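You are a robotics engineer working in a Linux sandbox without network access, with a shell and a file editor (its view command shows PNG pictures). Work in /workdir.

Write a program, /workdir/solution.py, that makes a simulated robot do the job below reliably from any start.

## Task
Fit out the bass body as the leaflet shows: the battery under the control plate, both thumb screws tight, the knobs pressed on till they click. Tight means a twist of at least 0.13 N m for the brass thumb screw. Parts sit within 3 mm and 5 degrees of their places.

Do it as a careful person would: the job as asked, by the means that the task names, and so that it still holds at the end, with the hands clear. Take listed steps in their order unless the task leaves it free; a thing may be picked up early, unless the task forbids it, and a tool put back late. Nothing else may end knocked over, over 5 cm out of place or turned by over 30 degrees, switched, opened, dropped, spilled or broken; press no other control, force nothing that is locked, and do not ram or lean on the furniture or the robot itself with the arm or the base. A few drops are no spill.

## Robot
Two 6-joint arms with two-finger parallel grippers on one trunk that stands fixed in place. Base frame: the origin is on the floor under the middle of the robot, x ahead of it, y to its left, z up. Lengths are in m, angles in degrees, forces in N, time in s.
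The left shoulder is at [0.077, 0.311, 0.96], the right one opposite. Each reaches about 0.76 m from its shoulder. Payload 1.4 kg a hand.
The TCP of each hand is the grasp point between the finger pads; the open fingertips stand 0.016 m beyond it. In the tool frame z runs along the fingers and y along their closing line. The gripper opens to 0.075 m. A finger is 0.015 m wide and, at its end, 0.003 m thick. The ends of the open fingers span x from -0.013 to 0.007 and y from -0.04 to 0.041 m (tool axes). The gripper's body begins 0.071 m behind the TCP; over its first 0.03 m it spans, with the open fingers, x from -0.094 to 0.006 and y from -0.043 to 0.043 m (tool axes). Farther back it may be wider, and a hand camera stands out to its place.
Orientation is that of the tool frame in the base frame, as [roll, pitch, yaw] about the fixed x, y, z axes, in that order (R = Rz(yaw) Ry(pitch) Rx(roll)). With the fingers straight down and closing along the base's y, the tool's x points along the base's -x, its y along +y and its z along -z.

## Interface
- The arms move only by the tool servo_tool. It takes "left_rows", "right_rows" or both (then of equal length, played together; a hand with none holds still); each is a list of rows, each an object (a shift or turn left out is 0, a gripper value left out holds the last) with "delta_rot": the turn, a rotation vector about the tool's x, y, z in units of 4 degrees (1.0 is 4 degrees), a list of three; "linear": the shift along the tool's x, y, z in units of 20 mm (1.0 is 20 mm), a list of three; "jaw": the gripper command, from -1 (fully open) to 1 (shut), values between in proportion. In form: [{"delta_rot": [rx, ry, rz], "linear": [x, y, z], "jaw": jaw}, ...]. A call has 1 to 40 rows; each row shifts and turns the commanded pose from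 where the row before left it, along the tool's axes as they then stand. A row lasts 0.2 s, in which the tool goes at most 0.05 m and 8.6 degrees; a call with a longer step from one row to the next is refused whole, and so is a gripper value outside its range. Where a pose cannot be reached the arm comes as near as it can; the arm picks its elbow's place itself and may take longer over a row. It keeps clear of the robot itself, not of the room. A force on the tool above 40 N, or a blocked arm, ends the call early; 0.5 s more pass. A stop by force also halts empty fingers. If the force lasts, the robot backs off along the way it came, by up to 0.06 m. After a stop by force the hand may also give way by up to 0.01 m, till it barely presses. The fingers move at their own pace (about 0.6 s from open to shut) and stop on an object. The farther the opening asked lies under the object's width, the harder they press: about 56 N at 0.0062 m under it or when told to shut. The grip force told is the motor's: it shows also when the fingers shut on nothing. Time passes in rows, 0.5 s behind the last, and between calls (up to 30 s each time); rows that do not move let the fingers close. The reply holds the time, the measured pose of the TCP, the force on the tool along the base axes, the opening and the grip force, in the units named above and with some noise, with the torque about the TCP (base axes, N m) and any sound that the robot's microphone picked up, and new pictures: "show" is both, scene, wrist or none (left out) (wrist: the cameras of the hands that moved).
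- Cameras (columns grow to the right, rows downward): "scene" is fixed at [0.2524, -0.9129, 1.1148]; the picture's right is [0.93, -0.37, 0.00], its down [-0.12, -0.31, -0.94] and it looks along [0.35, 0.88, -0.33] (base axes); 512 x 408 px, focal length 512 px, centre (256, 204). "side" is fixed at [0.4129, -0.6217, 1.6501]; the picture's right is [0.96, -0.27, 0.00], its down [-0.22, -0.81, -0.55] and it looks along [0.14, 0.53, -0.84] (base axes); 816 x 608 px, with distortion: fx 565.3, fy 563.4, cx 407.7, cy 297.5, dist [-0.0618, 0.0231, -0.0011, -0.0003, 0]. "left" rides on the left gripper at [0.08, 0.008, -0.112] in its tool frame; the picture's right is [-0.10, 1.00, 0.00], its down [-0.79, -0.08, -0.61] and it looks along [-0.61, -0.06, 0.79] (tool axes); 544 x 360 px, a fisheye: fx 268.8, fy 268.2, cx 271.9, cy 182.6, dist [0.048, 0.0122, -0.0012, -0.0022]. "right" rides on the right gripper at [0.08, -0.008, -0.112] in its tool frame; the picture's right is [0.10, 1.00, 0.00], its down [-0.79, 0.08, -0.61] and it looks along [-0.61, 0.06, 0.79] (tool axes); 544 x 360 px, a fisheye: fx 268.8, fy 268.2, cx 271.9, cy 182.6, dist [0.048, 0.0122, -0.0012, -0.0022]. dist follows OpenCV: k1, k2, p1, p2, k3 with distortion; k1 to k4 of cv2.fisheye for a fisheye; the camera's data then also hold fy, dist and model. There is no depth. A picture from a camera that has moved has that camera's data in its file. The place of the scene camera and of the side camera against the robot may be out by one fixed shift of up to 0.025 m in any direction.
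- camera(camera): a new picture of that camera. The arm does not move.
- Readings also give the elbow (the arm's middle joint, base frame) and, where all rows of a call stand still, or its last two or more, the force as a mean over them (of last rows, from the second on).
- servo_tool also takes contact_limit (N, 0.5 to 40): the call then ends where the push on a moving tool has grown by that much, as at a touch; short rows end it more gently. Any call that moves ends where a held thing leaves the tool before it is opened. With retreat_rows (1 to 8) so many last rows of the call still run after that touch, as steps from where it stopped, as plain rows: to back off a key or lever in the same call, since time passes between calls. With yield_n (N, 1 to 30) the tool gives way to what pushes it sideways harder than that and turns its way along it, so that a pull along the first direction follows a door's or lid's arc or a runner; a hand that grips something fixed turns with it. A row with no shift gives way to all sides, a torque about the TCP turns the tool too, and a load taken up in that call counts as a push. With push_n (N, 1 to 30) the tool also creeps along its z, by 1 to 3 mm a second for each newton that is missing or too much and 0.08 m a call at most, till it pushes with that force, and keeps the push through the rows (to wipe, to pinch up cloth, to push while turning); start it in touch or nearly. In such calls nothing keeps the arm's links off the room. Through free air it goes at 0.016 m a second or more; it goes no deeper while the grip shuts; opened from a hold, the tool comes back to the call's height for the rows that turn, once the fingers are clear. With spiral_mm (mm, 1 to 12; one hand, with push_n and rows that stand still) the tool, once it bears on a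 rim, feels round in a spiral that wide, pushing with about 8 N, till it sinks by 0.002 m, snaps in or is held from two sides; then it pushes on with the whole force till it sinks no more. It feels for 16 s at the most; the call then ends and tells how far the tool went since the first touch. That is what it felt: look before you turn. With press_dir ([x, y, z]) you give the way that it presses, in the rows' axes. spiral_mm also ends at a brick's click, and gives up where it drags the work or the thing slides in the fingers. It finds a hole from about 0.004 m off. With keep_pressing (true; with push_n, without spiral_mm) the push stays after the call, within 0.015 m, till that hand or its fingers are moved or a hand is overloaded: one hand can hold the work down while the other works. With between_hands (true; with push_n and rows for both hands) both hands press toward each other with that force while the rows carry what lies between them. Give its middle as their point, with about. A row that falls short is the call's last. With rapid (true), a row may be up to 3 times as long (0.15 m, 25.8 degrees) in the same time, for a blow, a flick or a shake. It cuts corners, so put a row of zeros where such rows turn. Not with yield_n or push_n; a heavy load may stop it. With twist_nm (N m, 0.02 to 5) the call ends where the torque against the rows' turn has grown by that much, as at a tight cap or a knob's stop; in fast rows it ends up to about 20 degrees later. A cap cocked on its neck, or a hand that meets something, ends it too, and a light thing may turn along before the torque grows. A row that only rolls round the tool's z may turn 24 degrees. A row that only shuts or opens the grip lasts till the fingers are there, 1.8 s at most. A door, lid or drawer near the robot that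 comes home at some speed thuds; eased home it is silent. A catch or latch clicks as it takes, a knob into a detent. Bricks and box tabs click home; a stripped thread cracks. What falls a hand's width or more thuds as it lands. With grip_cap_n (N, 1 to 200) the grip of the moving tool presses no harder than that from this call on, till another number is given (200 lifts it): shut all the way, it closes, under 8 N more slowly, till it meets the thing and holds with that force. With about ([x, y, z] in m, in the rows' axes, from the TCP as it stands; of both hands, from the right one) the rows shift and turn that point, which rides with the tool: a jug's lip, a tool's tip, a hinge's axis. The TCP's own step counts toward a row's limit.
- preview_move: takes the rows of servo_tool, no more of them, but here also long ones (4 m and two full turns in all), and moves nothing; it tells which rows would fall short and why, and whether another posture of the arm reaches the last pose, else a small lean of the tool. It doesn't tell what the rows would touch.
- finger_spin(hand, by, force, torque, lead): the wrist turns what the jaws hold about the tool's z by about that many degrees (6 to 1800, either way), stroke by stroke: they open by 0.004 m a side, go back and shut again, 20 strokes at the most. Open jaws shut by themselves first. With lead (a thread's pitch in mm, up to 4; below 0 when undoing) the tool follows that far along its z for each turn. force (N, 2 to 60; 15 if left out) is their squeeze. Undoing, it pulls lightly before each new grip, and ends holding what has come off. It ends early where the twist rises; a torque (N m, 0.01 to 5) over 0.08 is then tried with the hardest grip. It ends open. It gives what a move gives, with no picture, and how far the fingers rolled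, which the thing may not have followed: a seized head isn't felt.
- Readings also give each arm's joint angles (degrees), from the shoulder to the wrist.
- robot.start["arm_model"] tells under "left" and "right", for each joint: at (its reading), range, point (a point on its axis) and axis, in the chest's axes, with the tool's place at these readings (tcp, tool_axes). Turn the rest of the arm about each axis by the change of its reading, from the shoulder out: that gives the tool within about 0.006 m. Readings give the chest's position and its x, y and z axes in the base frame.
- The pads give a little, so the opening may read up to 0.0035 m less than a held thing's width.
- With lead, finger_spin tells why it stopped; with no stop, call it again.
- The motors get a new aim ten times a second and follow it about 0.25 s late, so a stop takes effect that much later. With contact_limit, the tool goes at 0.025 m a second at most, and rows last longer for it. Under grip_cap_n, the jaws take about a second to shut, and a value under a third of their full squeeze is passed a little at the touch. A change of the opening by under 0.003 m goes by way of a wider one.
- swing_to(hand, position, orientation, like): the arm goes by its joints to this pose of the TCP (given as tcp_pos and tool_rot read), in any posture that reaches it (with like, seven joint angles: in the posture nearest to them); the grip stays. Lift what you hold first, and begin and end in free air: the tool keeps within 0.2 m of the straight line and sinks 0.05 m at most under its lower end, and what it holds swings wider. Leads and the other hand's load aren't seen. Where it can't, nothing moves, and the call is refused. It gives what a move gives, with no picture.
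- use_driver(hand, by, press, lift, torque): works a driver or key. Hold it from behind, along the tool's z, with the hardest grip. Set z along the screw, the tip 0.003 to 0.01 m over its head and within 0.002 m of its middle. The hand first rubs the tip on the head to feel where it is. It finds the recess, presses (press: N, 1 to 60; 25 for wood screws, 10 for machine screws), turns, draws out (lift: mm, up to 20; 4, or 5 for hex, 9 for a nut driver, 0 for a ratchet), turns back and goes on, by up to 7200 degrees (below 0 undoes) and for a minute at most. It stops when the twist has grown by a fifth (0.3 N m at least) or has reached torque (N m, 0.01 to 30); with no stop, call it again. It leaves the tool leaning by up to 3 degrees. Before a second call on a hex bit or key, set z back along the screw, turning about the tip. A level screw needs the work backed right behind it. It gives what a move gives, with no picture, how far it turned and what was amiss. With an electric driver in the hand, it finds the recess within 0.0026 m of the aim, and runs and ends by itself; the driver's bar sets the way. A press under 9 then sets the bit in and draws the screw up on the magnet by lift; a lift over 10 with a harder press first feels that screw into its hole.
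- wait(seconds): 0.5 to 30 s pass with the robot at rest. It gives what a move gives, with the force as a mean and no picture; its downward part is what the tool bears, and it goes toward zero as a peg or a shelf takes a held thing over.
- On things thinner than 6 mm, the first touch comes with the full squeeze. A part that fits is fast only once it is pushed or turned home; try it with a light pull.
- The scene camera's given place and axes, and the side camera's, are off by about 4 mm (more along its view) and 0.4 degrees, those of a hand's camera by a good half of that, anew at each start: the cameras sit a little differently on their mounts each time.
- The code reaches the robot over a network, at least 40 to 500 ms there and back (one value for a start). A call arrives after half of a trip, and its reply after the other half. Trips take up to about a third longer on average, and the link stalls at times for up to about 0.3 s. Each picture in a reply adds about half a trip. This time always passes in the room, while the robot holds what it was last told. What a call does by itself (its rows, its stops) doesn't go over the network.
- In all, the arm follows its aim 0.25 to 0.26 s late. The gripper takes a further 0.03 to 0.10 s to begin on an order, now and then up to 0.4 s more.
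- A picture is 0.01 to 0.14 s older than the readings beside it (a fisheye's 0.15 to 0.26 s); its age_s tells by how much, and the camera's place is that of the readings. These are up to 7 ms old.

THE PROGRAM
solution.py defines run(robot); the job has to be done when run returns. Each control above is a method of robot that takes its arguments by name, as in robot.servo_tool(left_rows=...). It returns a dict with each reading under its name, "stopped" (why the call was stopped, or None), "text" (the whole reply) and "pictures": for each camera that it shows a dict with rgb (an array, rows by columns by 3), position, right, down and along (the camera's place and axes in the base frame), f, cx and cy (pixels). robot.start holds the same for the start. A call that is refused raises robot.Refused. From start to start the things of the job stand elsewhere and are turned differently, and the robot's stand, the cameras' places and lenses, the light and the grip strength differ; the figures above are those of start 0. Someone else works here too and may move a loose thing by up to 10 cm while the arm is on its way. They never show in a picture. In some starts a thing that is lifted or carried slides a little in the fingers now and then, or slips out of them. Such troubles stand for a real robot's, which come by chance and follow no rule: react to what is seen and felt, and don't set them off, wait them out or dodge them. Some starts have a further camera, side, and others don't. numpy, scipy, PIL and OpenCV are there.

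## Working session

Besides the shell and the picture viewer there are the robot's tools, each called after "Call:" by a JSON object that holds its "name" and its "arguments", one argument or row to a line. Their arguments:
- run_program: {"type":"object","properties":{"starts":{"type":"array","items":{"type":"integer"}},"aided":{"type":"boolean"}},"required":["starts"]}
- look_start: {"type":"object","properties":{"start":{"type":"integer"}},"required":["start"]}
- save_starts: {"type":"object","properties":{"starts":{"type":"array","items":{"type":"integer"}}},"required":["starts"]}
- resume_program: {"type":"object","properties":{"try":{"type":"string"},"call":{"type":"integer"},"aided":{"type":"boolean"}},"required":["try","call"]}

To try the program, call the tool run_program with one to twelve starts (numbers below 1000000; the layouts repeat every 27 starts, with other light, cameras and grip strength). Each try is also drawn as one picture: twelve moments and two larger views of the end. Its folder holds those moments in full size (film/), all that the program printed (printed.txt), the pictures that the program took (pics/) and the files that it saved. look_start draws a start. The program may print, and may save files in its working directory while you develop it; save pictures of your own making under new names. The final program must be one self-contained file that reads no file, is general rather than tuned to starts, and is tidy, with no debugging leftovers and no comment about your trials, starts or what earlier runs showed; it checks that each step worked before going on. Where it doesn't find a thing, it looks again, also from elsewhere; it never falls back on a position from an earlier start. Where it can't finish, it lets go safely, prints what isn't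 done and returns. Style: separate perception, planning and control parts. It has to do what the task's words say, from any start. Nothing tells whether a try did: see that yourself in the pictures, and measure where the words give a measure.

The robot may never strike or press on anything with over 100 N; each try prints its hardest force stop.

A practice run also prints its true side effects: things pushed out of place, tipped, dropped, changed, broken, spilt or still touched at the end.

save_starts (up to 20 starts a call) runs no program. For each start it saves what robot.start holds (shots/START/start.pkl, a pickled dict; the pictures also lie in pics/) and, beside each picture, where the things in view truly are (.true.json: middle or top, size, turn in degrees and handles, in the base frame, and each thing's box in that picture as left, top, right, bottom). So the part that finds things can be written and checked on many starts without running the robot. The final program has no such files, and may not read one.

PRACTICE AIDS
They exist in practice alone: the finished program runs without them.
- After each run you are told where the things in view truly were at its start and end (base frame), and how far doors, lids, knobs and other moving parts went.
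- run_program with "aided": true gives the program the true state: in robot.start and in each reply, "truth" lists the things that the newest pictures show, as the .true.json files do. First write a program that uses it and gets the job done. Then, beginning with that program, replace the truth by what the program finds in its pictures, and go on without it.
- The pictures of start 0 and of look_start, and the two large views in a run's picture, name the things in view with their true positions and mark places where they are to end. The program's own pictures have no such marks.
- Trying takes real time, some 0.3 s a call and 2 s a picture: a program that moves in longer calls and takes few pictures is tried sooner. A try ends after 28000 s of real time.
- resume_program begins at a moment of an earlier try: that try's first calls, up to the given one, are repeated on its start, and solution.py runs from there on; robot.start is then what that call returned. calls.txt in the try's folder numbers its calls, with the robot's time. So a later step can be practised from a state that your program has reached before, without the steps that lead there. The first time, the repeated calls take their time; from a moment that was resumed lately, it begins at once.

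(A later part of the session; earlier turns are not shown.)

```bash
cd /workdir && cat src/70_job.py && cat src/65_skills.py
```

```text
# ======================================================================================================
# The job
# ======================================================================================================

class Job:
    # For the left hand: the point looked at, the camera's distance, and the hand's roll and tilt.
    SURVEY = [((0.45, 0.0), 0.33, 0, 0), ((0.42, 0.0), 0.25, -50, 0), ((0.5, 0.15), 0.25, 40, 20),
              ((0.5, 0.3), 0.33, 0, -15), ((0.35, 0.3), 0.26, 60, -20), ((0.3, 0.2), 0.27, 0, -15),
              ((0.72, 0.25), 0.27, 10, 25), ((0.6, 0.3), 0.25, -30, 25), ((0.4, 0.45), 0.28, -40, -15)]
    NEEDS = {PLATE: BATTERY, SCREW: PLATE, KNOB: PLATE}
    SETBACKS_ALLOWED = 9

    def __init__(self, robot):
        self.world = World(robot.start)
        self.workers = {hand: Worker(robot, self.world, hand) for hand in HANDS}
        self.last_seen = {}

    def worker(self, hand):
        """A hand's worker, with the other arm out of its way."""
        for other in self.workers.values():
            if other.hand != hand:
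                other.park()
        return self.workers[hand]

    def nearest_hand(self, point):
        return min(HANDS, key=lambda hand: self.world.models[hand].span(point))

    def scan(self, hand, point, distance, roll, tilt, side):
        """Looks at a point of the table and notes the parts about it."""
        try:
            view = self.worker(hand).look_at((*point, TABLE + 0.02), distance, roll, tilt)
        except Setback as setback:
            print(f"a look was left out: {setback}")
            return
        if view and self.world.trays[hand].found:
            self.world.notice([view], side)

    def survey(self, hand):
        """Finds the body and the hand's tray, calibrates the arm against them, and notes the parts."""
        sign = 1 if hand == "left" else -1
        for offset in ((0, 0), (0.07, -0.07), (-0.07, 0.07)):
            for point, distance, roll, tilt in self.SURVEY:
                self.scan(hand, np.add(point, offset) * (1, sign), distance, sign * roll, tilt, hand)
            if self.world.trays[hand].found:
                return True
        return False

    def search(self, kind):
        """Looks over the table, from where such a part was last seen outward, until one turns up."""
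        origin = self.last_seen.get(kind, self.world.trays[kind.side].pose)[:3, 3]
        points = self.world.middle + [(x, y, 0) for x in (-0.24, -0.05, 0.14) for y in np.arange(-0.48, 0.5, 0.16)]
        points = [origin] + sorted(points, key=lambda point: norm(point - origin))
        for roll, side in ((30, kind.side), (-50, None), (70, None)):
            for point in points:
                if self.world.loose(kind):
                    return
                if side in (None, self.nearest_hand(point)):
                    self.scan(self.nearest_hand(point), point[:2], 0.26 if side else 0.2, roll, -15, side)

    def inspect(self, part):
        """Looks at a part closely from two sides, and returns it as it is found."""
        point, kind = part.pose[:3, 3], part.kind
        self.last_seen[kind] = part.pose
        worker = self.worker(self.nearest_hand(point))
        worker.take_aim()
        turn_about = 25 * np.sin(2.0 * len(self.world.mishaps))
        views = [view for roll, tilt in ((-25, -15), (20, 25))
                 if (view := worker.look_at(point, 0.175 + 0.5 * kind.radius, roll + turn_about, tilt))]
        self.world.parts.remove(part)
        side = kind.side if worker.hand == kind.side and point[2] < BODY_TOP else None
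        for first in range(len(views)):
            self.world.notice(views[first:] + views[:first], side, [part])
        for found in self.world.loose(kind):
            if norm(found.pose[:3, 3] - point) < kind.radius + 0.01:
                if kind is not PLATE:
                    found.pose, _ = better_fit(kind, found.pose, views, leeway(1, 0.5, 0.5, 2), leeway(2, 3, 9, 3))
                return found
        raise Setback("it isn't where it was seen")

    def bring_home(self, part, seat):
        """Brings a part to a seat, setting it down on the way where it needs another grasp."""
        for _ in range(8):
            planner, hand = Planner(self.world, part), self.nearest_hand(part.pose[:3, 3])
            if np.isinf(planner.seat_cost(part.kind, seat)):
                raise Setback("no grasp suits its seat")
            transfer = planner.transfer(part, seat)
            if not transfer and (drag := planner.drag(part, hand)):
                part.pose = shift(*self.worker(drag.hand).push(drag)) @ part.pose
                part = self.inspect(part)
                continue
            transfer = transfer or planner.pinch(part, hand)
            if not transfer:
                part.score -= 1
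                raise Setback("no grasp brings it to its seat")
            worker = self.worker(transfer.hand)
            self.last_seen[part.kind] = part.pose
            worker.pick(part, transfer)
            if transfer.seat is not None:
                return worker.insert(transfer)
            worker.set_down(transfer.target)
            if transfer.pinch or part.kind is SCREW:
                part = self.inspect(part)
        raise Setback("it needs too many grasps")

    def let_go(self):
        """After a setback: sets down what a hand still holds, and frees the fingers."""
        for worker in self.workers.values():
            if worker.part and worker.gap < worker.EMPTY:
                self.last_seen[worker.part.kind], worker.part = worker.pose, None
            for _ in range(3):
                if worker.part:
                    place = Planner(self.world).place_for(worker.hand, worker.part, invert(worker.hold), worker.gap + PICK_SPARE)
                    with contextlib.suppress(Setback):
                        worker.set_down(worker.part.pose if place is None else place)

    def fit_one(self, kind):
        """Fills the next seat.  A part that lies on the body is taken first, and one that couldn't be grasped last.
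        Else far parts go to far seats, since the hand must lean alike at both."""
        seat, seats, model = next_seat(self.world, kind), self.world.free_seats(kind), self.world.models[kind.side]
        parts = sorted(self.world.loose(kind), key=lambda part: -part.score)[:len(seats)]
        parts.sort(key=lambda part: -model.span(part.pose[:3, 3]))
        part = min(parts, key=lambda part: (-min(part.score, 0), not self.world.is_on_body(part),
                                            abs(parts.index(part) - seats.index(seat))))
        self.bring_home(self.inspect(part), seat)

    def fit_all(self, kind):
        setbacks = 0
        while self.world.free_seats(kind) and setbacks < self.SETBACKS_ALLOWED:
            self.search(kind)
            if not self.world.loose(kind):
                print(f"{kind.name}: none is to be found")
                return
            try:
                self.fit_one(kind)
                print(f"{kind.name}: fitted")
            except Setback as setback:
                print(f"{kind.name}: {setback}")
                setbacks += 1
                self.let_go()
                if setbacks % 3 == 0 or self.world.body.missing:
                    self.survey(kind.side)

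    def slide_body(self, goal):
        """Slides the body along its own x until it is abreast of a point, and returns whether it got there."""
        for attempts_left in reversed(range(5)):
            distance = apply(invert(self.world.body.pose), goal)[0]
            push = attempts_left and abs(distance) > 0.02 and Planner(self.world).slide(1.05 * distance)
            if not push:
                return abs(distance) < 0.03
            try:
                gone = self.worker(push.hand).push(push)
                with self.world.body_moving():
                    self.world.body.place[:2] += (gone - 8 * MM * unit(gone))[:2]
            except Setback as setback:
                print(f"body: {setback}")
            self.world.calibration.loosen(self.world.body, (3 * MM, 3 * MM, 1.5))
            for roll in (0, -30, 30):
                self.scan(push.hand, apply(self.world.body.pose, 0.04 * X)[:2], 0.3, roll, 0, push.hand)

    def run(self):
        if not all(self.survey(hand) for hand in HANDS[::-1]):
            print("NOT DONE: the body or a tray wasn't found, so nothing is fitted")
            return
        origin = self.world.body.pose
        self.slide_body(apply(origin, pull_needed(self.world) * X))
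        for kind in KINDS:
            if kind not in self.NEEDS or not self.world.free_seats(self.NEEDS[kind]):
                self.fit_all(kind)
        if not self.slide_body(origin[:3, 3]):
            print("NOT DONE: the body isn't back in its place")
        missing = [f"{len(seats)} x {kind.name}" for kind in KINDS if (seats := self.world.free_seats(kind))]
        print("NOT DONE: " + ", ".join(missing) if missing else "All parts are fitted.")


def run(robot):
    job = Job(robot)
    try:
        job.run()
    except robot.Refused as refusal:
        print(f"NOT DONE: the robot refused a move: {refusal}")
        job.let_go()
    for worker in job.workers.values():
        with contextlib.suppress(Setback):
            worker.park()


# ======================================================================================================
# Control: handling the parts
# ======================================================================================================

class Worker(Arm):
    """An arm with the skills that the job needs.  Each raises a Setback if it finds that it hasn't worked."""

    GENTLE_GRIP, FIRM_GRIP, FULL_GRIP = 6, 46, 200      # N
    EMPTY = 0.45 * MM       # the most that the gap reads with nothing in it
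    TIGHT = 0.16            # N m on a thumb screw
    MOST_TRIM = np.repeat([0.07, 0.35], 3)      # in a push

    def park(self):
        side = np.sign(self.model.foot[1, 3])
        place = hand_pose((0.3, 0.5 * side, 0.93), 40 * side, 10)
        if gap_between(self.pose, place)[0] > 0.04:
            self.travel(place)

    def look_at(self, point, distance, roll=0.0, tilt=-15.0):
        """A view of a point, or None if the camera can't get there."""
        tool = Planner(self.world).viewpoint(self.hand, np.array(point), distance, roll, tilt)
        if tool is None:
            return None
        with self.heading_for(tool):
            self.travel(tool, FULL_GAP)
        return self.look()

    @contextlib.contextmanager
    def heading_for(self, tool):
        """Lets later plans shun a tool pose if something goes wrong on the way to it or at it."""
        try:
            yield
        except Setback:
            self.world.mishaps.append(tool)
            raise

    def pick(self, part, transfer):
        gap = Planner(self.world, part).opening(self.hand, part.pose @ transfer.grasp, transfer.width)
        with self.heading_for(part.pose @ transfer.grasp):
            self.travel(raised(part.pose @ transfer.grasp, APPROACH), gap)
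            if not self.world.confirm(part, self.look()):
                raise Setback("it is no longer where it was")
            missing = self.descend(part.pose @ transfer.grasp, APPROACH, 2 * MM, rounds=3)
            if norm(missing[:3]) > 5 * MM:
                raise Setback("the fingers didn't get down beside it")
            self.stay(0.0, grip_cap_n=self.GENTLE_GRIP)
            planned = invert(transfer.grasp)
            hold = nudge(planned, twist_between(planned, invert(self.pose) @ part.pose) * (1, 0, 1, 0, 1, 0))
            if not transfer.pinch:
                self.stay(0.0, grip_cap_n=self.FULL_GRIP)
            holds = transfer.pinch or transfer.width - 4.5 * MM < self.gap < max(transfer.width + 1.5 * MM, 13 * MM)
            if not (holds and self.lift_off()):
                self.stay(gap)
                raise Setback("the fingers didn't get hold of it")
        self.world.parts.remove(part)
        self.part, self.hold = part, hold
        if transfer.pinch:
            self.stay(0.0, grip_cap_n=self.FULL_GRIP)
            self.world.doubt_fixtures()

    def lift_off(self):
        """Lifts the shut fingers a little, and returns whether they have come free with something between them."""
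        start = self.pose
        if self.move(raised(start, APPROACH))[2] > APPROACH - 3 * MM:
            self.move(start)
            return False
        return self.gap > self.EMPTY

    def check_grip(self):
        if self.gap < self.EMPTY:
            raise Setback("it has slipped out of the fingers")

    def release(self):
        """Opens the fingers and draws them up from the part, which then belongs to the world again."""
        part, part.pose = self.part, self.pose @ self.hold
        self.move(self.pose)
        self.stay(Planner(self.world).opening(self.hand, raised(self.pose, 2 * MM), self.gap + 1.5 * MM))
        self.part = None
        self.world.parts.append(part)
        self.move(raised(self.pose, APPROACH + 5 * MM))

    def set_down(self, place):
        part, goal = self.part, place @ invert(self.hold)
        with self.heading_for(goal):
            self.travel(raised(goal, APPROACH))
        self.check_grip()
        self.descend(raised(goal, 4 * MM), APPROACH - 4 * MM, 3 * MM, rounds=1)
        self.move(raised(goal, -3 * MM), speed=0.02)
        self.release()
        part.pose = make_pose(place[:3, :3], (*part.pose[:2, 3], place[2, 3]))

    def push(self, push):
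        """Makes a push, and returns the level way that the fingertips have gone."""
        with self.heading_for(push.tool):
            self.travel(raised(push.tool, APPROACH), 0.0)
            self.look()
            self.descend(raised(push.tool, 3 * MM), APPROACH, 2 * MM)
            self.world.doubt_fixtures()
            for share in np.linspace(0, 1, 2 + int(norm(push.way) / 0.015)):
                missing = self.move(shift(*share * push.way) @ raised(push.tool, -push.press), speed=0.025)
                self.trim = np.clip(self.trim + 0.6 * missing * (1, 1, 0, 1, 1, 1), -self.MOST_TRIM, self.MOST_TRIM)
            gone = apply(self.pose, FINGERTIPS) - apply(push.tool, FINGERTIPS)
            self.trim = np.zeros(6)
            self.move(shift(*gone - 3 * MM * unit(push.way)) @ raised(push.tool, 5 * MM))
            self.move(raised(self.pose, APPROACH + 5 * MM))
        return gone * (1, 1, 0)

    def sight_hold(self, expected):
        """Measures the held part's pose in the fingers.  Returned is the pose to expect next, which is another one
        only if the part has slid."""
        view, tool = self.look(), self.pose
        self.check_grip()
        if self.world.body.missing:
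            raise Setback("the body isn't where it was")
        self.world.sight_plate(view)
        freedoms = [leeway_in_hand(tool, *spreads) for spreads in ((1, 0.7), (3, 0.7), (3, 5))]
        pose, slid = better_fit(self.part.kind, tool @ expected, [view], *freedoms)
        self.hold = invert(tool) @ pose
        return self.hold if slid else expected

    def insert(self, transfer):
        """Lowers the held part into its seat, trying ever farther round the middle until it goes in."""
        part, kind, expected, pecks = self.part, self.part.kind, self.hold, Pecks(self.part.kind)
        in_seat = invert(self.world.seat_pose(kind, transfer.seat)) @ transfer.target
        clear = (kind.entry + 3.5) * MM
        hover = max(clear + 0.016, BODY_TOP + 0.015 - apply(transfer.target, kind.corners)[:, 2].min())
        with self.heading_for(transfer.target @ transfer.grasp):
            self.travel(raised(transfer.target @ invert(self.hold), hover))
            for offset in pecks.offsets():
                expected = self.sight_hold(expected)
                goal = shift(*offset) @ self.world.seat_pose(kind, transfer.seat) @ in_seat @ invert(self.hold)
                self.descend(raised(goal, clear), hover - clear, 0.9 * MM, above=3 * MM)
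                self.move(raised(goal, -7 * MM), speed=0.016)
                if pecks.went_in(offset, self.pose[2, 3] - goal[2, 3]):
                    break
                self.move(raised(goal, hover + 4 * MM))
            else:
                raise Setback("it doesn't go into its seat")
        self.press_home(goal, until_click=kind is KNOB)
        self.release()
        if not self.world.confirm_seat(part, transfer.seat, self.look()):
            raise Setback("it doesn't sit in its seat")
        if kind is SCREW:
            self.tighten(part)
        part.seat = transfer.seat

    def press_home(self, goal, until_click):
        """Presses by aiming below the seat; the soft joints turn that into a few newtons for each centimetre."""
        first = len(self.sounds) - 1
        for depth in (0.012, 0.02, 0.03, 0.04):
            self.move(raised(goal, -depth), speed=0.02)
            if not until_click or "snap" in " ".join(self.sounds[first:]):
                return
        raise Setback("it doesn't click")

    def tighten(self, screw):
        """Runs a thumb screw down until it is tight.  If the fingers lose its head, they look for it and go on."""
        self.world.doubt_fixtures()
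        for _ in range(5):
            try:
                if self.run_down(screw):
                    return
                break
            except Setback as setback:
                print(f"{SCREW.name}: {setback}")
            self.world.mishaps.append(self.pose)
            self.stay(SCREW_GAP)
            view = self.look_at(screw.pose[:3, 3], 0.18)
            if view and not self.world.confirm(screw, view):
                break
        raise Setback("it doesn't come tight")

    def run_down(self, screw):
        """Turns a thumb screw stroke by stroke, and returns whether it has come tight.  The pads then slip on its head,
        which limits the twist.  A first stroke in the air tells what the joints' friction adds to the reading."""
        stroke = Planner(self.world, screw).stroke(self.hand, screw.pose[:3, 3] + 7 * MM * Z)
        if stroke is None:
            raise Setback("the hand can't turn it")
        over, tight = raised(stroke, STROKE_LIFT + 4 * MM), 0
        self.travel(over[0], SCREW_GAP)
        idle = np.mean(list(self.twists_along(over)))
        for _ in range(0, 6500, STROKE_STEP * (len(stroke) - 1)):
            self.follow(over[::-1])
            self.grip_head(stroke[0])
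            for twist in self.twists_along(raised(stroke, -3 * MM)):
                tight = tight + 1 if twist > idle + self.TIGHT else 0
                if tight == 3:
                    break
            self.stay(SCREW_GAP)
            self.move(min(over, key=lambda pose: gap_between(pose, self.pose)[1]))
            if tight == 3:
                return True
        return False

    def twists_along(self, stroke):
        """Follows a stroke in short legs, and gives the torque about the vertical after each."""
        for leg in np.array_split(stroke[1:], round(len(stroke) / 3.4)):
            self.follow(leg)
            yield self.reply[f"{self.hand}_wrist_torque"][2]

    def grip_head(self, tool):
        for _ in range(3):
            self.descend(tool, STROKE_LIFT, 2.5 * MM, above=2.5 * MM)
            self.stay(0.0, grip_cap_n=self.FIRM_GRIP)
            if abs(self.gap - 0.019) < 3 * MM:
                return
            self.stay(SCREW_GAP)
            self.move(raised(tool, STROKE_LIFT + 4 * MM))
        raise Setback("the fingers don't find its head")
```

```bash
cd /workdir && cat src/50_planning.py
```

```text
# ======================================================================================================
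# Planning
# ======================================================================================================

FINGERTIPS = MM * np.array([0.0, 0.0, 8.0])        # the point of the tool's frame that holds a part
PICK_SPARE, RELEASE_SPARE = 0.009, 0.006           # how much wider than the part the fingers must be able to open
APPROACH = 0.025                                   # from how high the fingers come straight down
SCREW_GAP, STROKE_LIFT, STROKE_STEP = 0.034, 0.014, 7


def hand_pose(point, heading, tilt):
    """The tool with its fingertips at a point, the fingers leaning from straight down toward a heading."""
    return shift(*point) @ turn(Z, heading) @ turn(Y, -tilt) @ FINGERS_DOWN @ shift(*-FINGERTIPS)


def raised(pose, height):
    return shift(z=height) @ pose


def turned_by(tool, part, degrees):
    """The tool's poses when it is turned about a part's z."""
    return part @ turn(Z, degrees) @ invert(part) @ tool


def outline_points(loops, spacing):
    return np.vstack([np.vstack([loop, trace(loop, spacing, 1)[:, :3]]) for loop in loops])


def combinations(*ranges):
    return (grid.ravel() for grid in np.meshgrid(*ranges))


def lowest(costs):
    return np.unravel_index(np.argmin(costs), costs.shape)


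class Hand:
    """Points on the outside of the gripper, its camera and the wrist, in the tool's frame.  The fingers' tips are
    there a second time, where they will be once they have shut on a part."""
    BACK = MM * np.array([(7.5, 22, -51), (7.5, 6.5, -13), (7.5, 2.5, 13), (5, 2.5, 16), (-7, 2.5, 16),
                          (-22, 3, -7), (-50, 6, -48), (-87, 10, -63)])
    TIP = np.array([point for point in outline_points([BACK], 0.003) if point[2] > -0.008])
    EDGE = np.vstack([TIP] + [point for point in outline_points([BACK], 0.009) if point[2] <= -0.008])
    FINGERS = np.vstack(both_fingers(np.vstack([EDGE, EDGE * (1, 0, 1), TIP * (1, 0, 1) - 4 * MM * Y]), 0))
    HOUSING = outline_points([oblong(108, 96, z, -44) for z in (-68, -105)] + [oblong(70, 12, -122, 45)]
                             + [oblong(28, 48, -114, 86), oblong(40, 48, -137, 97)]
                             + [oblong(72, 72, z, -44) for z in (-150, -200, -250)], 0.02)
    POINTS = np.vstack([FINGERS, HOUSING])
    SPREAD = np.outer(np.repeat([0.5, -0.5, 0], [len(FINGERS) // 2] * 2 + [len(HOUSING)]), Y)
    TIPS = np.flatnonzero((POINTS[:, 2] > -0.005) & (dot(POINTS, SPREAD) >= 0))

    @classmethod
    def points(cls, gaps):
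        return cls.POINTS + np.multiply.outer(gaps, cls.SPREAD)


class Grasps:
    """The ways to hold a kind of part, each with a width and a cost.  poses[way, twin] is the tool's pose in the
    part's frame; the twins of one way are alike by the part's symmetry.  A screw's shank is held from its end."""

    def __init__(self, kind):
        table = [(shift(*(MM * np.array(point))) @ turn(Z, heading + side) @ turn(Y, face)
                  @ hand_pose((kind.hold_height + higher) * MM * Z, 0, tilt),
                  width * MM, 0.15 * higher ** 2 + norm(np.array(point[:2])) / 15 + abs(tilt) / 60 + bool(face))
                 for point, heading, width in kind.holds for side in range(0, kind.period or 180, 180)
                 for face in range(0, 360 if kind.rests else 1, 90) for higher in (0, 2, 4)
                 for tilt in range(-42, 55, 6)]
        if kind is SCREW:
            table = [(pose, width, cost) for pose, width, cost in table if width > 0.01 or pose[2, 2] > 0.6]
        poses, self.widths, self.costs = (np.array(column) for column in zip(*table))
        self.poses = turn(Z, np.arange(0, 360, kind.period or 10)) @ poses[:, None]


GRASPS = {kind: Grasps(kind) for kind in KINDS}


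@dataclass
class Transfer:
    """One hand takes a part by a grasp and brings it to a target pose: a seat, or a place to take it anew.
    In a pinch the part may turn as the fingers shut, and so be narrower than width."""
    hand: str
    grasp: np.ndarray
    width: float
    target: np.ndarray
    seat: int = None
    pinch: bool = False


@dataclass
class Push:
    """One hand sets its shut fingers down at a tool pose, aims lower by press, and draws them along a way."""
    hand: str
    tool: np.ndarray
    way: np.ndarray
    press: float


class Pecks:
    """Where to try next to lower a part into its seat, and whether it has gone in.

    The height at which it comes to stand is known only to a few millimetres, but differences are exact.  So a try that
    leaves doubt is followed by others farther out, and is repeated once one of those has stood clearly higher."""

    def __init__(self, kind):
        self.entry, self.count, self.tries = kind.entry * MM, 14 if kind in (SCREW, KNOB) else 9, []

    def is_low(self, height):
        highest = max(height for height, _ in self.tries)
        return height < np.clip(highest - 0.6 * self.entry, 0.35 * self.entry, 0.8 * self.entry)

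    def went_in(self, offset, height):
        self.tries.append((height, offset))
        return self.is_low(height)

    def offsets(self):
        for number in range(self.count):
            yield apply(turn(Z, 137.5 * number), X) * 0.9 * MM * np.sqrt(max(number - 1, 0))
            height, offset = min(self.tries, key=lambda tried: tried[0])
            if self.is_low(height):
                yield offset


class Planner:
    """Chooses poses and routes for the hands among the known things, less some parts and plus imagined ones."""

    REGRASP_COST = 2.5
    CROWDING = (8 * MM, 0.7), (4 * MM, 0.8), (2 * MM, np.inf)       # what it costs to have something this near

    def __init__(self, world, *without, imagined=()):
        self.world, self.widened = world, {}
        self.heights = world.heights([part for part in (*world.parts, *imagined) if part not in without])

    def is_clear(self, points, beside, below):
        """Whether each set of points keeps these distances from what is beside it and what is below it."""
        if beside not in self.widened:
            self.widened[beside] = cv2.dilate(self.heights, disc(round(beside / World.MAP.cell)))
        over_things = points[..., 2] - World.MAP.look_up(self.widened[beside], points) > below
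        at_slab = points[..., 0] < SLAB_HIGH[0] + beside
        at_slab[at_slab] = np.maximum(SLAB_LOW - points[at_slab], points[at_slab] - SLAB_HIGH).max(-1) < beside
        return (over_things & ~at_slab).all(-1)

    def strain(self, hand, tools, gaps):
        """What each tool pose costs for being near a joint's end, an obstacle or a pose at which something went
        wrong; infinite where it can't be had."""
        model = self.world.models[hand]
        margins = np.minimum(*(model.margin(model.rough_joints(raised(tools, height))) + allowance
                               for height, allowance in ((0, 0), (APPROACH, 3))))
        costs = np.where(margins > 2, 3 * np.maximum(1 - margins / 20, 0) ** 2, np.inf)
        able = np.isfinite(costs)
        numbers, points = np.flatnonzero(able), apply(tools[able], Hand.points(np.broadcast_to(gaps, able.shape)[able]))
        for distance, cost in self.CROWDING:
            crowded = ~self.is_clear(points, distance, 1.4 * MM)
            numbers, points = numbers[crowded], points[crowded]
            costs.flat[numbers] += cost
        for pose in self.world.mishaps:
            offsets = norm((tools - pose).swapaxes(-1, -2))
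            costs += 2 * np.exp(-norm(offsets / (0.5, 0.5, 0.5, 0.06)) ** 2)
        return costs

    def opening(self, hand, tool, width):
        """A generous gap for the fingers around a part, as far as there is room."""
        gaps = np.minimum(width + np.array([0.024, 0.018, 0.013, PICK_SPARE, RELEASE_SPARE]), FULL_GAP)
        costs = self.strain(hand, np.tile(tool, (len(gaps), 1, 1)), gaps) + (0, 0.2, 0.6, 1.5, 3)
        return gaps[np.argmin(costs) if np.isfinite(costs.min()) else -1]

    def grasp_costs(self, kind, pose, spare):
        """For a part at a pose: the strain of each grasp, by hand, way and twin."""
        grasps = GRASPS[kind]
        return np.array([self.strain(hand, pose @ grasps.poses, grasps.widths[:, None] + spare) for hand in HANDS])

    def seat_cost(self, kind, seat):
        """The least that it costs to hold a part in a seat."""
        costs = self.grasp_costs(kind, self.world.seat_pose(kind, seat), RELEASE_SPARE)
        return (2 * costs.min(2) + GRASPS[kind].costs).min()

    def free_spots(self, kind):
        """Roomy points of bare, level ground at several distances from each arm and between the arms, and a map of
        the room there is at each cell."""
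        on_body = np.abs(self.heights - BODY_TOP) < MM
        near = self.world.work_area() & (World.MAP.xy[..., 0] > SLAB_HIGH[0])
        level = cv2.morphologyEx(self.heights, cv2.MORPH_GRADIENT, disc(1)) < MM
        room = World.MAP.cell * cv2.distanceTransform(np.uint8(level & (self.world.bare & near | on_body)), cv2.DIST_L2, 5)
        merit = np.minimum(room, kind.radius + 0.035) - (room < 0.018)
        spans = [model.span(World.MAP.xy) for model in self.world.models.values()]
        merits = [merit - on_body - 0.7 * np.abs(span - wanted) - 0.02 * np.abs(World.MAP.xy[..., 1])
                  for span in spans for wanted in (0.3, 0.38, 0.46, 0.54, 0.6)]
        merits += [merit - 0.1 * sum(np.abs(span - wanted) for span in spans) for wanted in (0.4, 0.55)]
        cells = sorted({lowest(-merit) for merit in merits})
        return [np.r_[World.MAP.xy[cell], self.heights[cell]] for cell in cells], room

    def resting_places(self, kind, rests, step=20, whole_turn=False):
        spots, room = self.free_spots(kind)
        footprint = np.vstack([kind.corners * share for share in (0.3, 0.65, 1.0)])
        poses = [shift(*spot) @ pose for spot in spots for rest in rests 
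                 for pose in kind.resting(rest, step, whole_turn)]
        return [pose for pose in poses if World.MAP.look_up(room, apply(pose, footprint)).min() > 0.008]

    def transfer(self, part, seat):
        """The first transfer of the cheapest chain that brings a part to a seat, or None if there is no chain."""
        kind, grasps, targets = part.kind, GRASPS[part.kind], [self.world.seat_pose(part.kind, seat)]
        take = self.grasp_costs(kind, part.pose, PICK_SPARE)
        put = [2 * self.grasp_costs(kind, targets[0], RELEASE_SPARE).min(2)]
        if not np.isfinite(take.min() + put[0].min()):
            return None
        for rests, good_enough in (((), 0.7), ((UPRIGHT,), 12), (kind.rests, np.inf)):
            for place in self.resting_places(kind, rests):
                risk = 2 * (kind is SCREW and tilt_of(place) < 1) + (place[2, 3] > BODY_TOP)
                targets.append(place)
                put.append(self.grasp_costs(kind, place, PICK_SPARE).min(2) + risk)
            onward = self.chain_costs(np.array(put), grasps.costs)
            totals = take + onward.min(0)[..., None]
            self.cost = totals.min()
            if totals.min() < onward[0].min() + self.REGRASP_COST + good_enough:
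                hand, way, twin = lowest(totals)
                best = np.argmin(onward[:, hand, way])
                end_twin = np.argmin(self.grasp_costs(kind, targets[best], RELEASE_SPARE)[hand, way])
                target = targets[best] @ grasps.poses[way, end_twin] @ invert(grasps.poses[way, twin])
                return Transfer(HANDS[hand], grasps.poses[way, twin], grasps.widths[way], target, None if best else seat)
        return None

    def chain_costs(self, put, holding):
        """By target, hand and way: what it costs to put a part there and to bring it on to the first target."""
        onward = put + holding
        onward[1:] = np.inf
        for _ in range(4):
            again = self.REGRASP_COST + (put + onward.min(0)).min((1, 2), keepdims=True)
            onward[1:] = (put + holding + again)[1:]
        return onward

    def pinch(self, part, hand):
        """For a part that no grasp suits: a transfer to a handier place with the fingers askew, or None."""
        model, middle, top = self.world.models[hand], part.pieces[0].mean(0), part.pieces[0][:, 2].max()
        count, random, size = 80000, np.random.default_rng(len(self.world.mishaps)), part.kind.radius + 0.008
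        headings, tilts, rolls = random.uniform((-90, -40, -45), (90, 70, 45), (count, 3)).T
        tools = hand_pose(middle, model.bearing(middle) + headings, tilts) @ turn(Z, rolls)
        tools[:, :3, 3] += random.uniform((-size, -size, 0), (size, size, top - middle[2] + 0.003), (count, 3))
        tools = tools[model.margin(model.rough_joints(tools)) > 2]

        def depth(gap):
            points = apply(invert(part.pose) @ tools, Hand.points(gap)[Hand.TIPS])
            return np.minimum(points - part.kind.pieces[0].min(0), part.kind.pieces[0].max(0) - points).min(-1).max(-1)

        tools = tools[depth(0.0) > 3 * MM][:4000]
        gaps = np.arange(0.032, FULL_GAP, 0.007)
        costs = np.array([np.where(depth(gap) < -3.5 * MM, self.strain(hand, tools, gap), np.inf) for gap in gaps])
        tips, along = apply(tools, [FINGERTIPS]), unit(np.cross(tools[:, None, :3, 1], Z))
        swung_into = World.MAP.look_up(self.heights, tips + along * np.linspace(-size, size, 15)[:, None]).max(1)
        costs += 0.03 / depth(0.0) + 6 * np.abs(tools[:, 2, 1]) + 30 * gaps[:, None]
        costs += 60 * norm((tips[:, 0] - middle)[:, :2]) + 1.5 * (swung_into > part.pieces[0][:, 2].min() + 3 * MM)
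        for _ in range(5 * np.isfinite(costs).any()):
            gap, best = lowest(costs)
            grasp = invert(part.pose) @ tools[best]
            place = self.place_for(hand, part, grasp, gaps[gap])
            if place is not None and np.isfinite(costs[gap, best]):
                return Transfer(hand, grasp, gaps[gap] - PICK_SPARE, place, pinch=True)
            costs[:, best] = np.inf
        return None

    def push(self, point, way, press):
        """The best push with the fingers' lowest end at a point, or None."""
        headings, tilts, rolls = combinations(range(-90, 91, 10), range(-40, 76, 5), range(-105, 106, 15))
        tools, costs = [], []
        for hand, model in self.world.models.items():
            poses = hand_pose(point, model.bearing(point) + headings, tilts) @ turn(Z, rolls)
            tips = apply(poses, Hand.points(0.0)[Hand.TIPS])
            poses[:, :3, 3] += point - tips.mean(1, where=tips[..., 2:] < tips[..., 2:].min(1, keepdims=True) + MM)
            tools.append(poses)
            costs.append(self.strain(hand, raised(poses, 3 * MM), 0.0) + np.abs(tilts) / 20
                         + self.strain(hand, shift(*1.2 * way) @ raised(poses, APPROACH), 0.0))
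        hand, best = lowest(np.array(costs))
        return Push(HANDS[hand], tools[hand][best], way, press) if np.isfinite(costs[hand][best]) else None

    def drag(self, part, hand):
        """For a part at the end of an arm's reach: a push on its top that draws it nearer over level ground, or None."""
        model, piece = self.world.models[hand], part.pieces[0]
        top = np.r_[piece.mean(0)[:2], piece[:, 2].max()]
        if model.span(top) < 0.675:
            return None
        angles, corners = np.arange(-45, 46, 15), apply(part.pose, 1.3 * part.kind.corners)
        ways = turn(Z, model.bearing(top) + angles)[:, None, :3, 0] * -np.arange(0.004, 0.09, 0.004)[:, None]
        ground = World.MAP.look_up(self.heights, ways[..., None, :] + corners).max(-1)
        free = np.cumprod(ground < World.MAP.look_up(self.heights, top) + MM, 1)
        gains = free * norm(ways) * np.cos(np.radians(angles))[:, None] ** 2
        way = ways[lowest(-gains)]
        return self.push(top - 3 * MM * unit(way), way, 0.014) if gains.max() > 0.015 else None

    def slide(self, distance):
        """A push in one of its pockets that slides the body so far along its own x, or None."""
        pose = self.world.body.pose
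        return self.push(apply(pose, PULL_POINT if distance > 0 else PUSH_POINT), distance * pose[:3, 0], 0.025)

    def place_for(self, hand, part, grasp, gap):
        """Where a hand can set down a part that it holds by a grasp, in the way that it lay before; or None."""
        rest = max((UPRIGHT, *part.kind.rests), key=lambda rest: rest[2] @ part.pose[2])
        places = np.reshape(self.resting_places(part.kind, [rest], 10, whole_turn=True), (-1, 4, 4))
        costs = self.strain(hand, places @ grasp, gap) + 3 * (places[:, 2, 3] > BODY_TOP)
        costs += 8 * np.abs(self.world.models[hand].span(places[:, :3, 3]) - 0.42)
        return places[np.argmin(costs)] if np.isfinite(costs).any() else None

    def stroke(self, hand, point):
        """The tool's poses through as long a clockwise stroke about an upright screw as the arm can make."""
        headings, strokes = self.world.models[hand].bearing(point) + np.arange(105, -106, -STROKE_STEP), []
        for tilt in range(-12, 55, 6):
            poses = hand_pose(point, headings, tilt)
            able = np.all([self.strain(hand, raised(poses, lift), SCREW_GAP) < 3 for lift in (0, STROKE_LIFT)], 0)
            runs = [list(run) for can, run in itertools.groupby(range(len(poses)), able.__getitem__) if can]
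            strokes += [(STROKE_STEP * len(run) - 2 * abs(tilt), poses[run]) for run in runs if len(run) > 3]
        return max(strokes, key=lambda stroke: stroke[0], default=(0, None))[1]

    def viewpoint(self, hand, point, distance, roll=0.0, tilt=-15.0):
        """A tool pose from which the camera has a point in the open upper half of its picture, from farther than the
        distance only if it can't get so near."""
        rolls, tilts, farther = combinations(np.arange(-105, 106, 15), np.arange(-45, 66, 5), (0, 0.025, 0.05, 0.08))
        spots = self.world.mounts[hand][:3, 3] + np.outer(distance + farther, unit(np.array([-0.3, 0, 1])))
        tools = hand_pose(point, self.world.models[hand].bearing(point) + rolls, tilts)
        tools[:, :3, 3] += (tools[:, :3, :3] @ (FINGERTIPS - spots)[..., None])[..., 0]
        costs = self.strain(hand, tools, FULL_GAP) + np.abs(rolls - roll) / 60 + np.abs(tilts - tilt) / 15 + 150 * farther
        costs += 100 * ~self.is_clear(apply(tools, Hand.points(FULL_GAP)), 0.018, 0.02)
        return tools[np.argmin(costs)] if costs.min() < 100 else None

    def lifted(self, hand, pose, points, height):
        """A tool pose raised to a height, with its points clear of the slab, and leaning outward or inward as far as
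        the joints need for that."""
        model, pose = self.world.models[hand], raised(pose, max(0.0, height - pose[2, 3]))
        x, _, z = apply(pose, points).T
        pose = shift(np.max(SLAB_HIGH[0] + 0.022 - x[z < SLAB_HIGH[2] + 0.02], initial=0)) @ pose
        axis = unit(np.cross(pose[:3, 3] - model.foot[:3, 3], Z))
        leans = np.array(sorted(range(-30, 41), key=abs))
        poses = nudge(pose, np.outer(np.radians(leans), np.r_[0, 0, 0, axis]))
        return poses[np.argmax(np.minimum(model.margin(model.rough_joints(poses)), 4))]

    def route(self, hand, start, goal, load=()):
        """The two poses, over the start and over the goal, between which the joints can swing evenly."""
        model, points = self.world.models[hand], np.vstack([Hand.points(FULL_GAP), Hand.points(0.0), *load])
        for floor in np.arange(TABLE, 1.0, 0.01):
            ends = np.array([self.lifted(hand, pose, points, floor) for pose in (start, goal)])
            swept = apply(model.true_pose(np.linspace(*model.joints_for(ends), 30)), points)
            if swept[..., 2].min() > TABLE + 0.05 and self.is_clear(swept, 0.018, 0.022).all():
                break
        return ends


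def pull_needed(world):
    """How far the body must slide along its own x for all its seats to be in easy reach."""
    seats = np.array([world.seat_pose(kind, seat)[:3, 3] for kind in KINDS for seat in range(len(kind.seats))])
    farthest = np.min([model.span(seats) for model in world.models.values()], 0).max()
    return -np.sign(world.body.pose[0, 0]) * (farthest - 0.57) * (farthest > 0.66)


def next_seat(world, kind):
    """The seat to fill now.  In thought all are filled, and the handiest part is taken out until one is left."""
    seats = world.free_seats(kind)

    def cost(seat):
        others = [Part(kind, world.seat_pose(kind, other)) for other in seats if other != seat]
        return Planner(world, *world.loose(kind), imagined=others).seat_cost(kind, seat)

    while len(seats) > 1:
        seats.remove(min(reversed(seats), key=cost))
    return seats[0]
```

```bash
cd /workdir && cat src/45_world.py src/60_control.py
```

```text
# ======================================================================================================
# Perception: what is known of the world
# ======================================================================================================

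def read_tool(reply, hand):
    return make_pose(Rotation.from_euler("xyz", reply[f"{hand}_tool_rot"], degrees=True).as_matrix(),
                     reply[f"{hand}_tcp_pos"])


def read_camera(picture):
    axes = Rotation.from_matrix(np.c_[picture["right"], picture["down"], picture["along"]])
    return make_pose(axes.as_matrix(), picture["position"])


class World:
    MAP = Grid(0.002)

    def __init__(self, start):
        self.models = {hand: ArmModel(hand) for hand in HANDS}
        self.body, self.trays = Body(), {"left": Tray(265.7, 165.1), "right": Tray(306, 185.1, TRAY_BLOCKS)}
        self.calibration = Calibration(self.models, [self.body, *self.trays.values()])
        self.mounts, self.greys, self.parts, self.mishaps = {}, {}, [], []
        self.bare, self.middle = np.zeros(self.MAP.shape, bool), TABLE * Z
        for hand in HANDS:
            picture = start["pictures"][hand]
            nominal = invert(read_tool(start, hand)) @ read_camera(picture)
            self.mounts[hand] = measure_mount(View(picture, nominal), FULL_GAP)

    def loose(self, kind):
        return [part for part in self.parts if part.kind is kind and part.seat is None]

    def seated(self, kind):
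        return [part for part in self.parts if part.kind is kind and part.seat is not None]

    def free_seats(self, kind):
        """The farthest comes first."""
        free = set(range(len(kind.seats))) - {part.seat for part in self.seated(kind)}
        return sorted(free, key=lambda seat: -self.models[kind.side].span(self.seat_pose(kind, seat)[:3, 3]))

    def seat_pose(self, kind, seat):
        """Where a part belongs; the screws and the knobs go by the plate as it was last seen."""
        pose = self.body.pose @ shift(*(MM * np.array(kind.seats[seat])))
        for plate in self.seated(PLATE) if kind in (SCREW, KNOB) else ():
            pose = plate.pose @ invert(self.seat_pose(PLATE, 0)) @ pose
        return pose

    def is_on_body(self, part):
        return self.MAP.look_up(self.MAP.mask([apply(self.body.pose, BODY_OUTLINE)]), part.pose[:3, 3]) > 0

    def work_area(self):
        return self.MAP.mask([self.middle + WORK_AREA]) > 0

    def heights(self, parts=()):
        """A map of the heights of the furniture, the body and these parts."""
        loops = []
        for tray in self.trays.values():
            loops += [apply(tray.pose, loop) for loop in tray.relief if tray.found]
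        if self.body.found:
            loops += [apply(self.body.pose, loop) for loop in [BODY_OUTLINE] + BODY_RELIEF]
            loops += [self.middle + loop for loop in BACKDROP]
        heights = np.full(self.MAP.shape, TABLE if self.body.found else BODY_TOP + 0.02, np.float32)
        for loop in loops:
            self.MAP.fill(heights, loop, loop[0, 2])
        for part in parts:
            for piece in part.pieces:
                outline = silhouette(piece, piece[0] + 10 * Z)
                heights = np.maximum(heights, self.MAP.fill(np.zeros_like(heights), outline, piece[:, 2].max()))
        return heights

    def take_in(self, hand, picture, joints, gap, load=()):
        """Calibrates an arm by its camera's picture, and returns the view.  load: the pieces that the hand holds."""
        tool = self.models[hand].true_pose(joints)
        view = View(picture, tool @ self.mounts[hand])
        robot = [apply(tool, piece) for piece in both_fingers(FINGER, gap) + [FINGER_RAIL]]
        view.clear &= ~view.paint([silhouette(piece, view.eye) for piece in robot], 3)
        if view.eye[2] > SLAB_TOP[0, 2]:
            view.clear &= ~view.paint([subdivide(SLAB_TOP - depth * Z, 8) for depth in (0, 0.025, 0.05)], 3)
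        pieces = [apply(tool, piece) for piece in load] + [piece for part in self.parts for piece in part.pieces]
        clear = view.clear & ~view.paint([silhouette(piece, view.eye) for piece in pieces], 2)
        newcomer = next((fixture for fixture in (self.body, self.trays[hand]) if not fixture.found), None)
        with self.body_moving():
            self.calibration.update(view, hand, joints, self.mounts[hand], clear, newcomer)
        if newcomer is self.body:
            self.middle = np.r_[apply(self.body.pose, BODY_MIDDLE)[:2], TABLE]
        if self.body.found:
            view.body = view.paint([apply(self.body.pose, BODY_OUTLINE) - depth * Z for depth in (0.005, 0.02)])
            view.body &= ~view.paint([apply(self.body.pose, CAVITY)])
        self.read_colours(hand, view)
        return view

    @contextlib.contextmanager
    def body_moving(self):
        """Takes the seated parts along with a change of the body's place."""
        before = self.body.pose
        yield
        for part in self.parts:
            if part.seat is not None:
                part.pose = self.body.pose @ invert(before) @ part.pose

    def read_colours(self, hand, view):
        """Gives a view its maps of colours, and a mask of where bare table or felt would be seen."""
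        table = view.paint([subdivide(self.middle + TABLE_TOP, 6)], 3)
        body = view.paint([apply(self.body.pose, BODY_OUTLINE) - depth * Z for depth in (0.003, 0.02, 0.038)], 2)
        wood, felt = np.zeros_like(table), np.zeros_like(table)
        for tray in self.trays.values():
            if tray.found:
                low, high = (view.paint([apply(tray.pose, tray.inside) + z * Z]) for z in (Tray.FELT, Tray.RIM))
                felt |= cv2.erode(low & high, disc(1))
                wood |= view.paint([apply(tray.pose, tray.outside) + z * Z for z in (0, Tray.RIM)], 1) & ~felt
                wood |= view.paint([apply(tray.pose, top * (1, 1, z)) for top in tray.blocks for z in (0.4, 0.7, 1)], 1)
        view.ground = view.clear & table & ~body & ~wood
        bare = view.ground & ~felt
        if bare.sum() > 8000 or hand not in self.greys:
            self.greys[hand] = np.median(view.rgb[bare > 0 if bare.any() else view.clear > 0], 0)
        view.colours = colour_maps(view.rgb, self.greys[hand], bare, view.ground & felt)

    def notice(self, views, side, expected=()):
        """Brings the loose parts and the bare ground up to date with the last of some views.  It looks at the ground
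        on one side of the body for the kinds that are laid out there, or, with no side, everywhere for all kinds."""
        view, heights = views[-1], self.heights()
        ground = view.on_level(np.dstack(np.indices(view.clear.shape)[::-1]), TABLE)
        region = np.uint8(norm(ground - view.eye) < 0.42)
        plain = region & view.ground & (view.colours["plain"] > 127)
        self.bare |= sample(plain, view.project(self.MAP.at_height(TABLE)), cv2.INTER_NEAREST) > 0
        if side:
            region &= (ground[..., 1] - self.body.place[1]) * (1 if side == "left" else -1) > -0.04
        else:
            top = cv2.erode(np.uint8(np.abs(heights - BODY_TOP) < MM), disc(3))
            top = self.MAP.look_up(top, view.on_level(np.dstack(np.indices(view.clear.shape)[::-1]), BODY_TOP))
            view.ground |= top & view.clear
            view.colours["plain"] |= 255 * top

        def level_at(pixel):
            if view.body[tuple(np.int32(pixel[::-1]))]:
                return BODY_TOP
            return min(self.MAP.look_up(heights, view.on_level(pixel, TABLE + 0.013)), TABLE + Tray.FELT)

        def belied(part):
            pixel = view.project(part.pose[None, None, :3, 3])
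            in_view, score = likeness(part.kind, fit_part(part.kind, part.pose, [view], leeway(2, 0.5, 1, 4)), view)
            return sample(region & view.ground, pixel, cv2.INTER_NEAREST).any() and in_view > 0.85 and score < 0.35

        kinds = [kind for kind in KINDS if side in (None, kind.side) and self.free_seats(kind)]
        found = find_parts(kinds, views, level_at, region)
        found += [best_part([(part.kind, part.pose)], views) for part in expected]
        for part in found:
            part.score -= 0.2 * (not self.MAP.look_up(self.work_area(), part.pose[:3, 3]))
        found = [part for part in found if part.score > SURE_ENOUGH]
        for part in found:
            part.score -= 0.6 * norm(part.pose[:3, 3] - view.eye)
        self.parts = [old for old in self.parts if old.seat is not None or old.kind not in kinds or not belied(old)]
        for part in found:
            rivals = [old for old in self.parts if part.overlaps(old) or part.kind is old.kind is PLATE]
            if all(old.seat is None and part.score > old.score - 0.05 * (old.kind is part.kind) for old in rivals):
                self.parts = [old for old in self.parts if old not in rivals] + [part]

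    def confirm(self, part, view):
        """Corrects a loose part's pose by a close view.  Returns whether it is still there."""
        pose = fit_part(part.kind, part.pose, [view], leeway(1.6, 0.5, 0.5, 2.5))
        in_view, score = likeness(part.kind, pose, view)
        if score > STILL_THERE:
            part.pose = pose
        return score > STILL_THERE or not in_view

    def confirm_seat(self, part, seat, view):
        """Corrects the pose of a part that was let go in a seat.  Returns whether it sits there, the right way round."""
        kind, home = part.kind, self.seat_pose(part.kind, seat)
        pose, strayed = better_fit(kind, home, [view], leeway(0.9, 0.7, 1, 1.5), leeway(3, 3, 8, 5))
        if kind.period == 360 and likeness(kind, pose @ turn(Z, 180), view)[1] > likeness(kind, pose, view)[1] + CLEARLY:
            pose, strayed = pose @ turn(Z, 180), True
        part.pose = pose if strayed else home
        return not strayed

    def doubt_fixtures(self):
        """Allows for the body or a tray having been pushed a little."""
        self.calibration.loosen(self.body, (1.5 * MM, 1.5 * MM, 0.5))
        for tray in self.trays.values():
            self.calibration.loosen(tray, (3 * MM, 3 * MM, 1.0))

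    def sight_plate(self, view):
        """Corrects the pose of the plate, which has some play in its seat."""
        for plate in self.seated(PLATE):
            freedoms = leeway(1.2, 0.01, 0.01, 0.5), leeway(4, 0.01, 0.01, 2)
            plate.pose, _ = better_fit(PLATE, self.seat_pose(PLATE, 0), [view], *freedoms)


# ======================================================================================================
# Control: moving an arm
# ======================================================================================================

class Setback(Exception):
    """A step didn't work out; it can be tried anew."""


def eased(count):
    """Shares of a way, one for each row, that start and end gently."""
    return 0.5 - 0.5 * np.cos(np.pi * np.arange(1, count + 1) / count)[:, None]


def rows_between(first, second):
    """The rows that take the commanded pose from one pose to another."""
    distance, degrees = gap_between(first, second)
    shares = np.linspace(0, 1, 2 + int(max(distance / 0.048, degrees / 8.3)))
    poses = nudge(first, shares[:, None] * twist_between(first, second))
    return [{"linear": (step[:3, 3] / 0.02).tolist(),
             "delta_rot": (Rotation.from_matrix(step[:3, :3]).as_rotvec(degrees=True) / 4).tolist()}
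            for step in invert(poses[:-1]) @ poses[1:]]


class Arm:
    """Moves one arm's tool to poses in the world.

    The soft joints come to rest off their aim, so the aim is kept beyond the goal by a twist, the trim."""

    def __init__(self, robot, world, hand):
        self.robot, self.world, self.hand, self.model = robot, world, hand, world.models[hand]
        self.joints, self.travelled, self.sounds = np.zeros(6), np.zeros(6), []
        self.part = self.hold = None        # the part between the fingers, and its pose in the tool's frame
        self.note(robot.start)
        self.take_aim()

    @property
    def pose(self):
        return self.model.true_pose(self.joints)

    @property
    def gap(self):
        return self.reply[f"{self.hand}_finger_gap"]

    @property
    def load(self):
        return Part(self.part.kind, self.hold).pieces if self.part else []

    def note(self, reply):
        joints = self.model.read_joints(read_tool(reply, self.hand))
        self.travelled = self.travelled + np.abs(joints - self.joints)
        self.reply, self.joints = reply, joints
        self.sounds.append(str(reply.get("heard")))

    def take_aim(self):
        """Makes the commanded pose, which the robot doesn't report, the present one."""
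        self.aim, self.trim = self.joints, np.zeros(6)
        if "commanded pose is now the measured one" not in self.reply["text"]:
            with contextlib.suppress(self.robot.Refused):
                self.note(self.robot.swing_to(hand=self.hand, position=self.reply[f"{self.hand}_tcp_pos"],
                                              orientation=self.reply[f"{self.hand}_tool_rot"]))

    def play(self, aims, gap=None, **options):
        """Commands these joint readings, one to a row."""
        poses = self.model.read_pose(np.vstack([self.aim, aims]))
        rows = [row for pair in zip(poses, poses[1:]) for row in rows_between(*pair)]
        if gap is not None:
            rows[0]["jaw"] = float(1 - 2 * min(gap / FULL_GAP, 1))
        for first in range(0, len(rows), 40):
            self.note(self.robot.servo_tool(**{f"{self.hand}_rows": rows[first:first + 40]}, **options))
            stopped = self.reply["stopped"]
            if stopped or "out of reach" in self.reply["text"]:
                self.take_aim()
                self.world.doubt_fixtures()
                raise Setback(stopped or "the arm fell short of a pose")
        self.aim = aims[-1]

    def line(self, start, goal, speed):
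        """The aims along a straight line from an aim to a pose."""
        origin = self.model.true_pose(start)
        twist = twist_between(origin, goal)
        count = int(1.5 + max(norm(twist[:3]) / (0.2 * speed), norm(twist[3:]) / 0.07))
        return self.model.joints_for(nudge(origin, eased(count) * twist))

    def swing(self, start, goal):
        """The aims between two aims, with all joints turning evenly."""
        poses = self.model.read_pose(np.linspace(start, goal, 11))
        distance, degrees = 10 * np.max([gap_between(*pair) for pair in zip(poses, poses[1:])], 0)
        return start + eased(int(1.5 + max(distance / 0.028, degrees / 4.8, 18 * np.sqrt(distance)))) * (goal - start)

    def travel(self, goal, gap=None):
        """Goes up, across over all obstacles, and down to a pose."""
        over_start, over_goal = Planner(self.world).route(self.hand, self.pose, goal, self.load)
        up = self.line(self.aim, over_start, 0.08)
        across = self.swing(up[-1], self.model.joints_for(over_goal))
        self.play(np.vstack([up, across, self.line(across[-1], goal, 0.06)]), gap)
        self.trim = np.clip(0.7 * twist_between(self.pose, goal), -0.01, 0.01)

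    def move(self, goal, speed=0.04):
        """Goes straight to a pose, and returns the twist that is still missing."""
        self.play(self.line(self.aim, nudge(goal, self.trim), speed))
        return twist_between(self.pose, goal)

    def follow(self, poses):
        self.play(self.model.joints_for(shift(*self.trim[:3]) @ poses))

    def descend(self, goal, height, aside, above=1.5 * MM, rounds=2):
        """Comes down to a pose from a height over it, and returns the twist that is still missing.  It goes by steps
        and trims the aim after each, since the joints' friction then keeps its sign; and anew if it ends too far
        aside or above."""
        for again in range(rounds):
            if again:
                self.move(raised(goal, height + 6 * MM))
            for share in (0.7, 0.42, 0.2, 0.0):
                missing = self.move(raised(goal, share * height))
                if missing[2] < -8 * MM:
                    break
                if share:
                    self.trim = np.clip(self.trim + 0.7 * missing, -0.015, 0.015)
            missing = twist_between(self.pose, goal)
            if norm(missing[:2]) < aside and abs(missing[2]) < above:
                break
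        return missing

    def stay(self, gap=None, **options):
        self.play(np.tile(self.aim, (2, 1)), gap, **options)

    def look(self):
        self.stay(show="wrist")
        self.world.calibration.note_travel(self.hand, self.travelled)
        self.travelled = np.zeros(6)
        return self.world.take_in(self.hand, self.reply["pictures"][self.hand], self.joints, self.gap, self.load)
```

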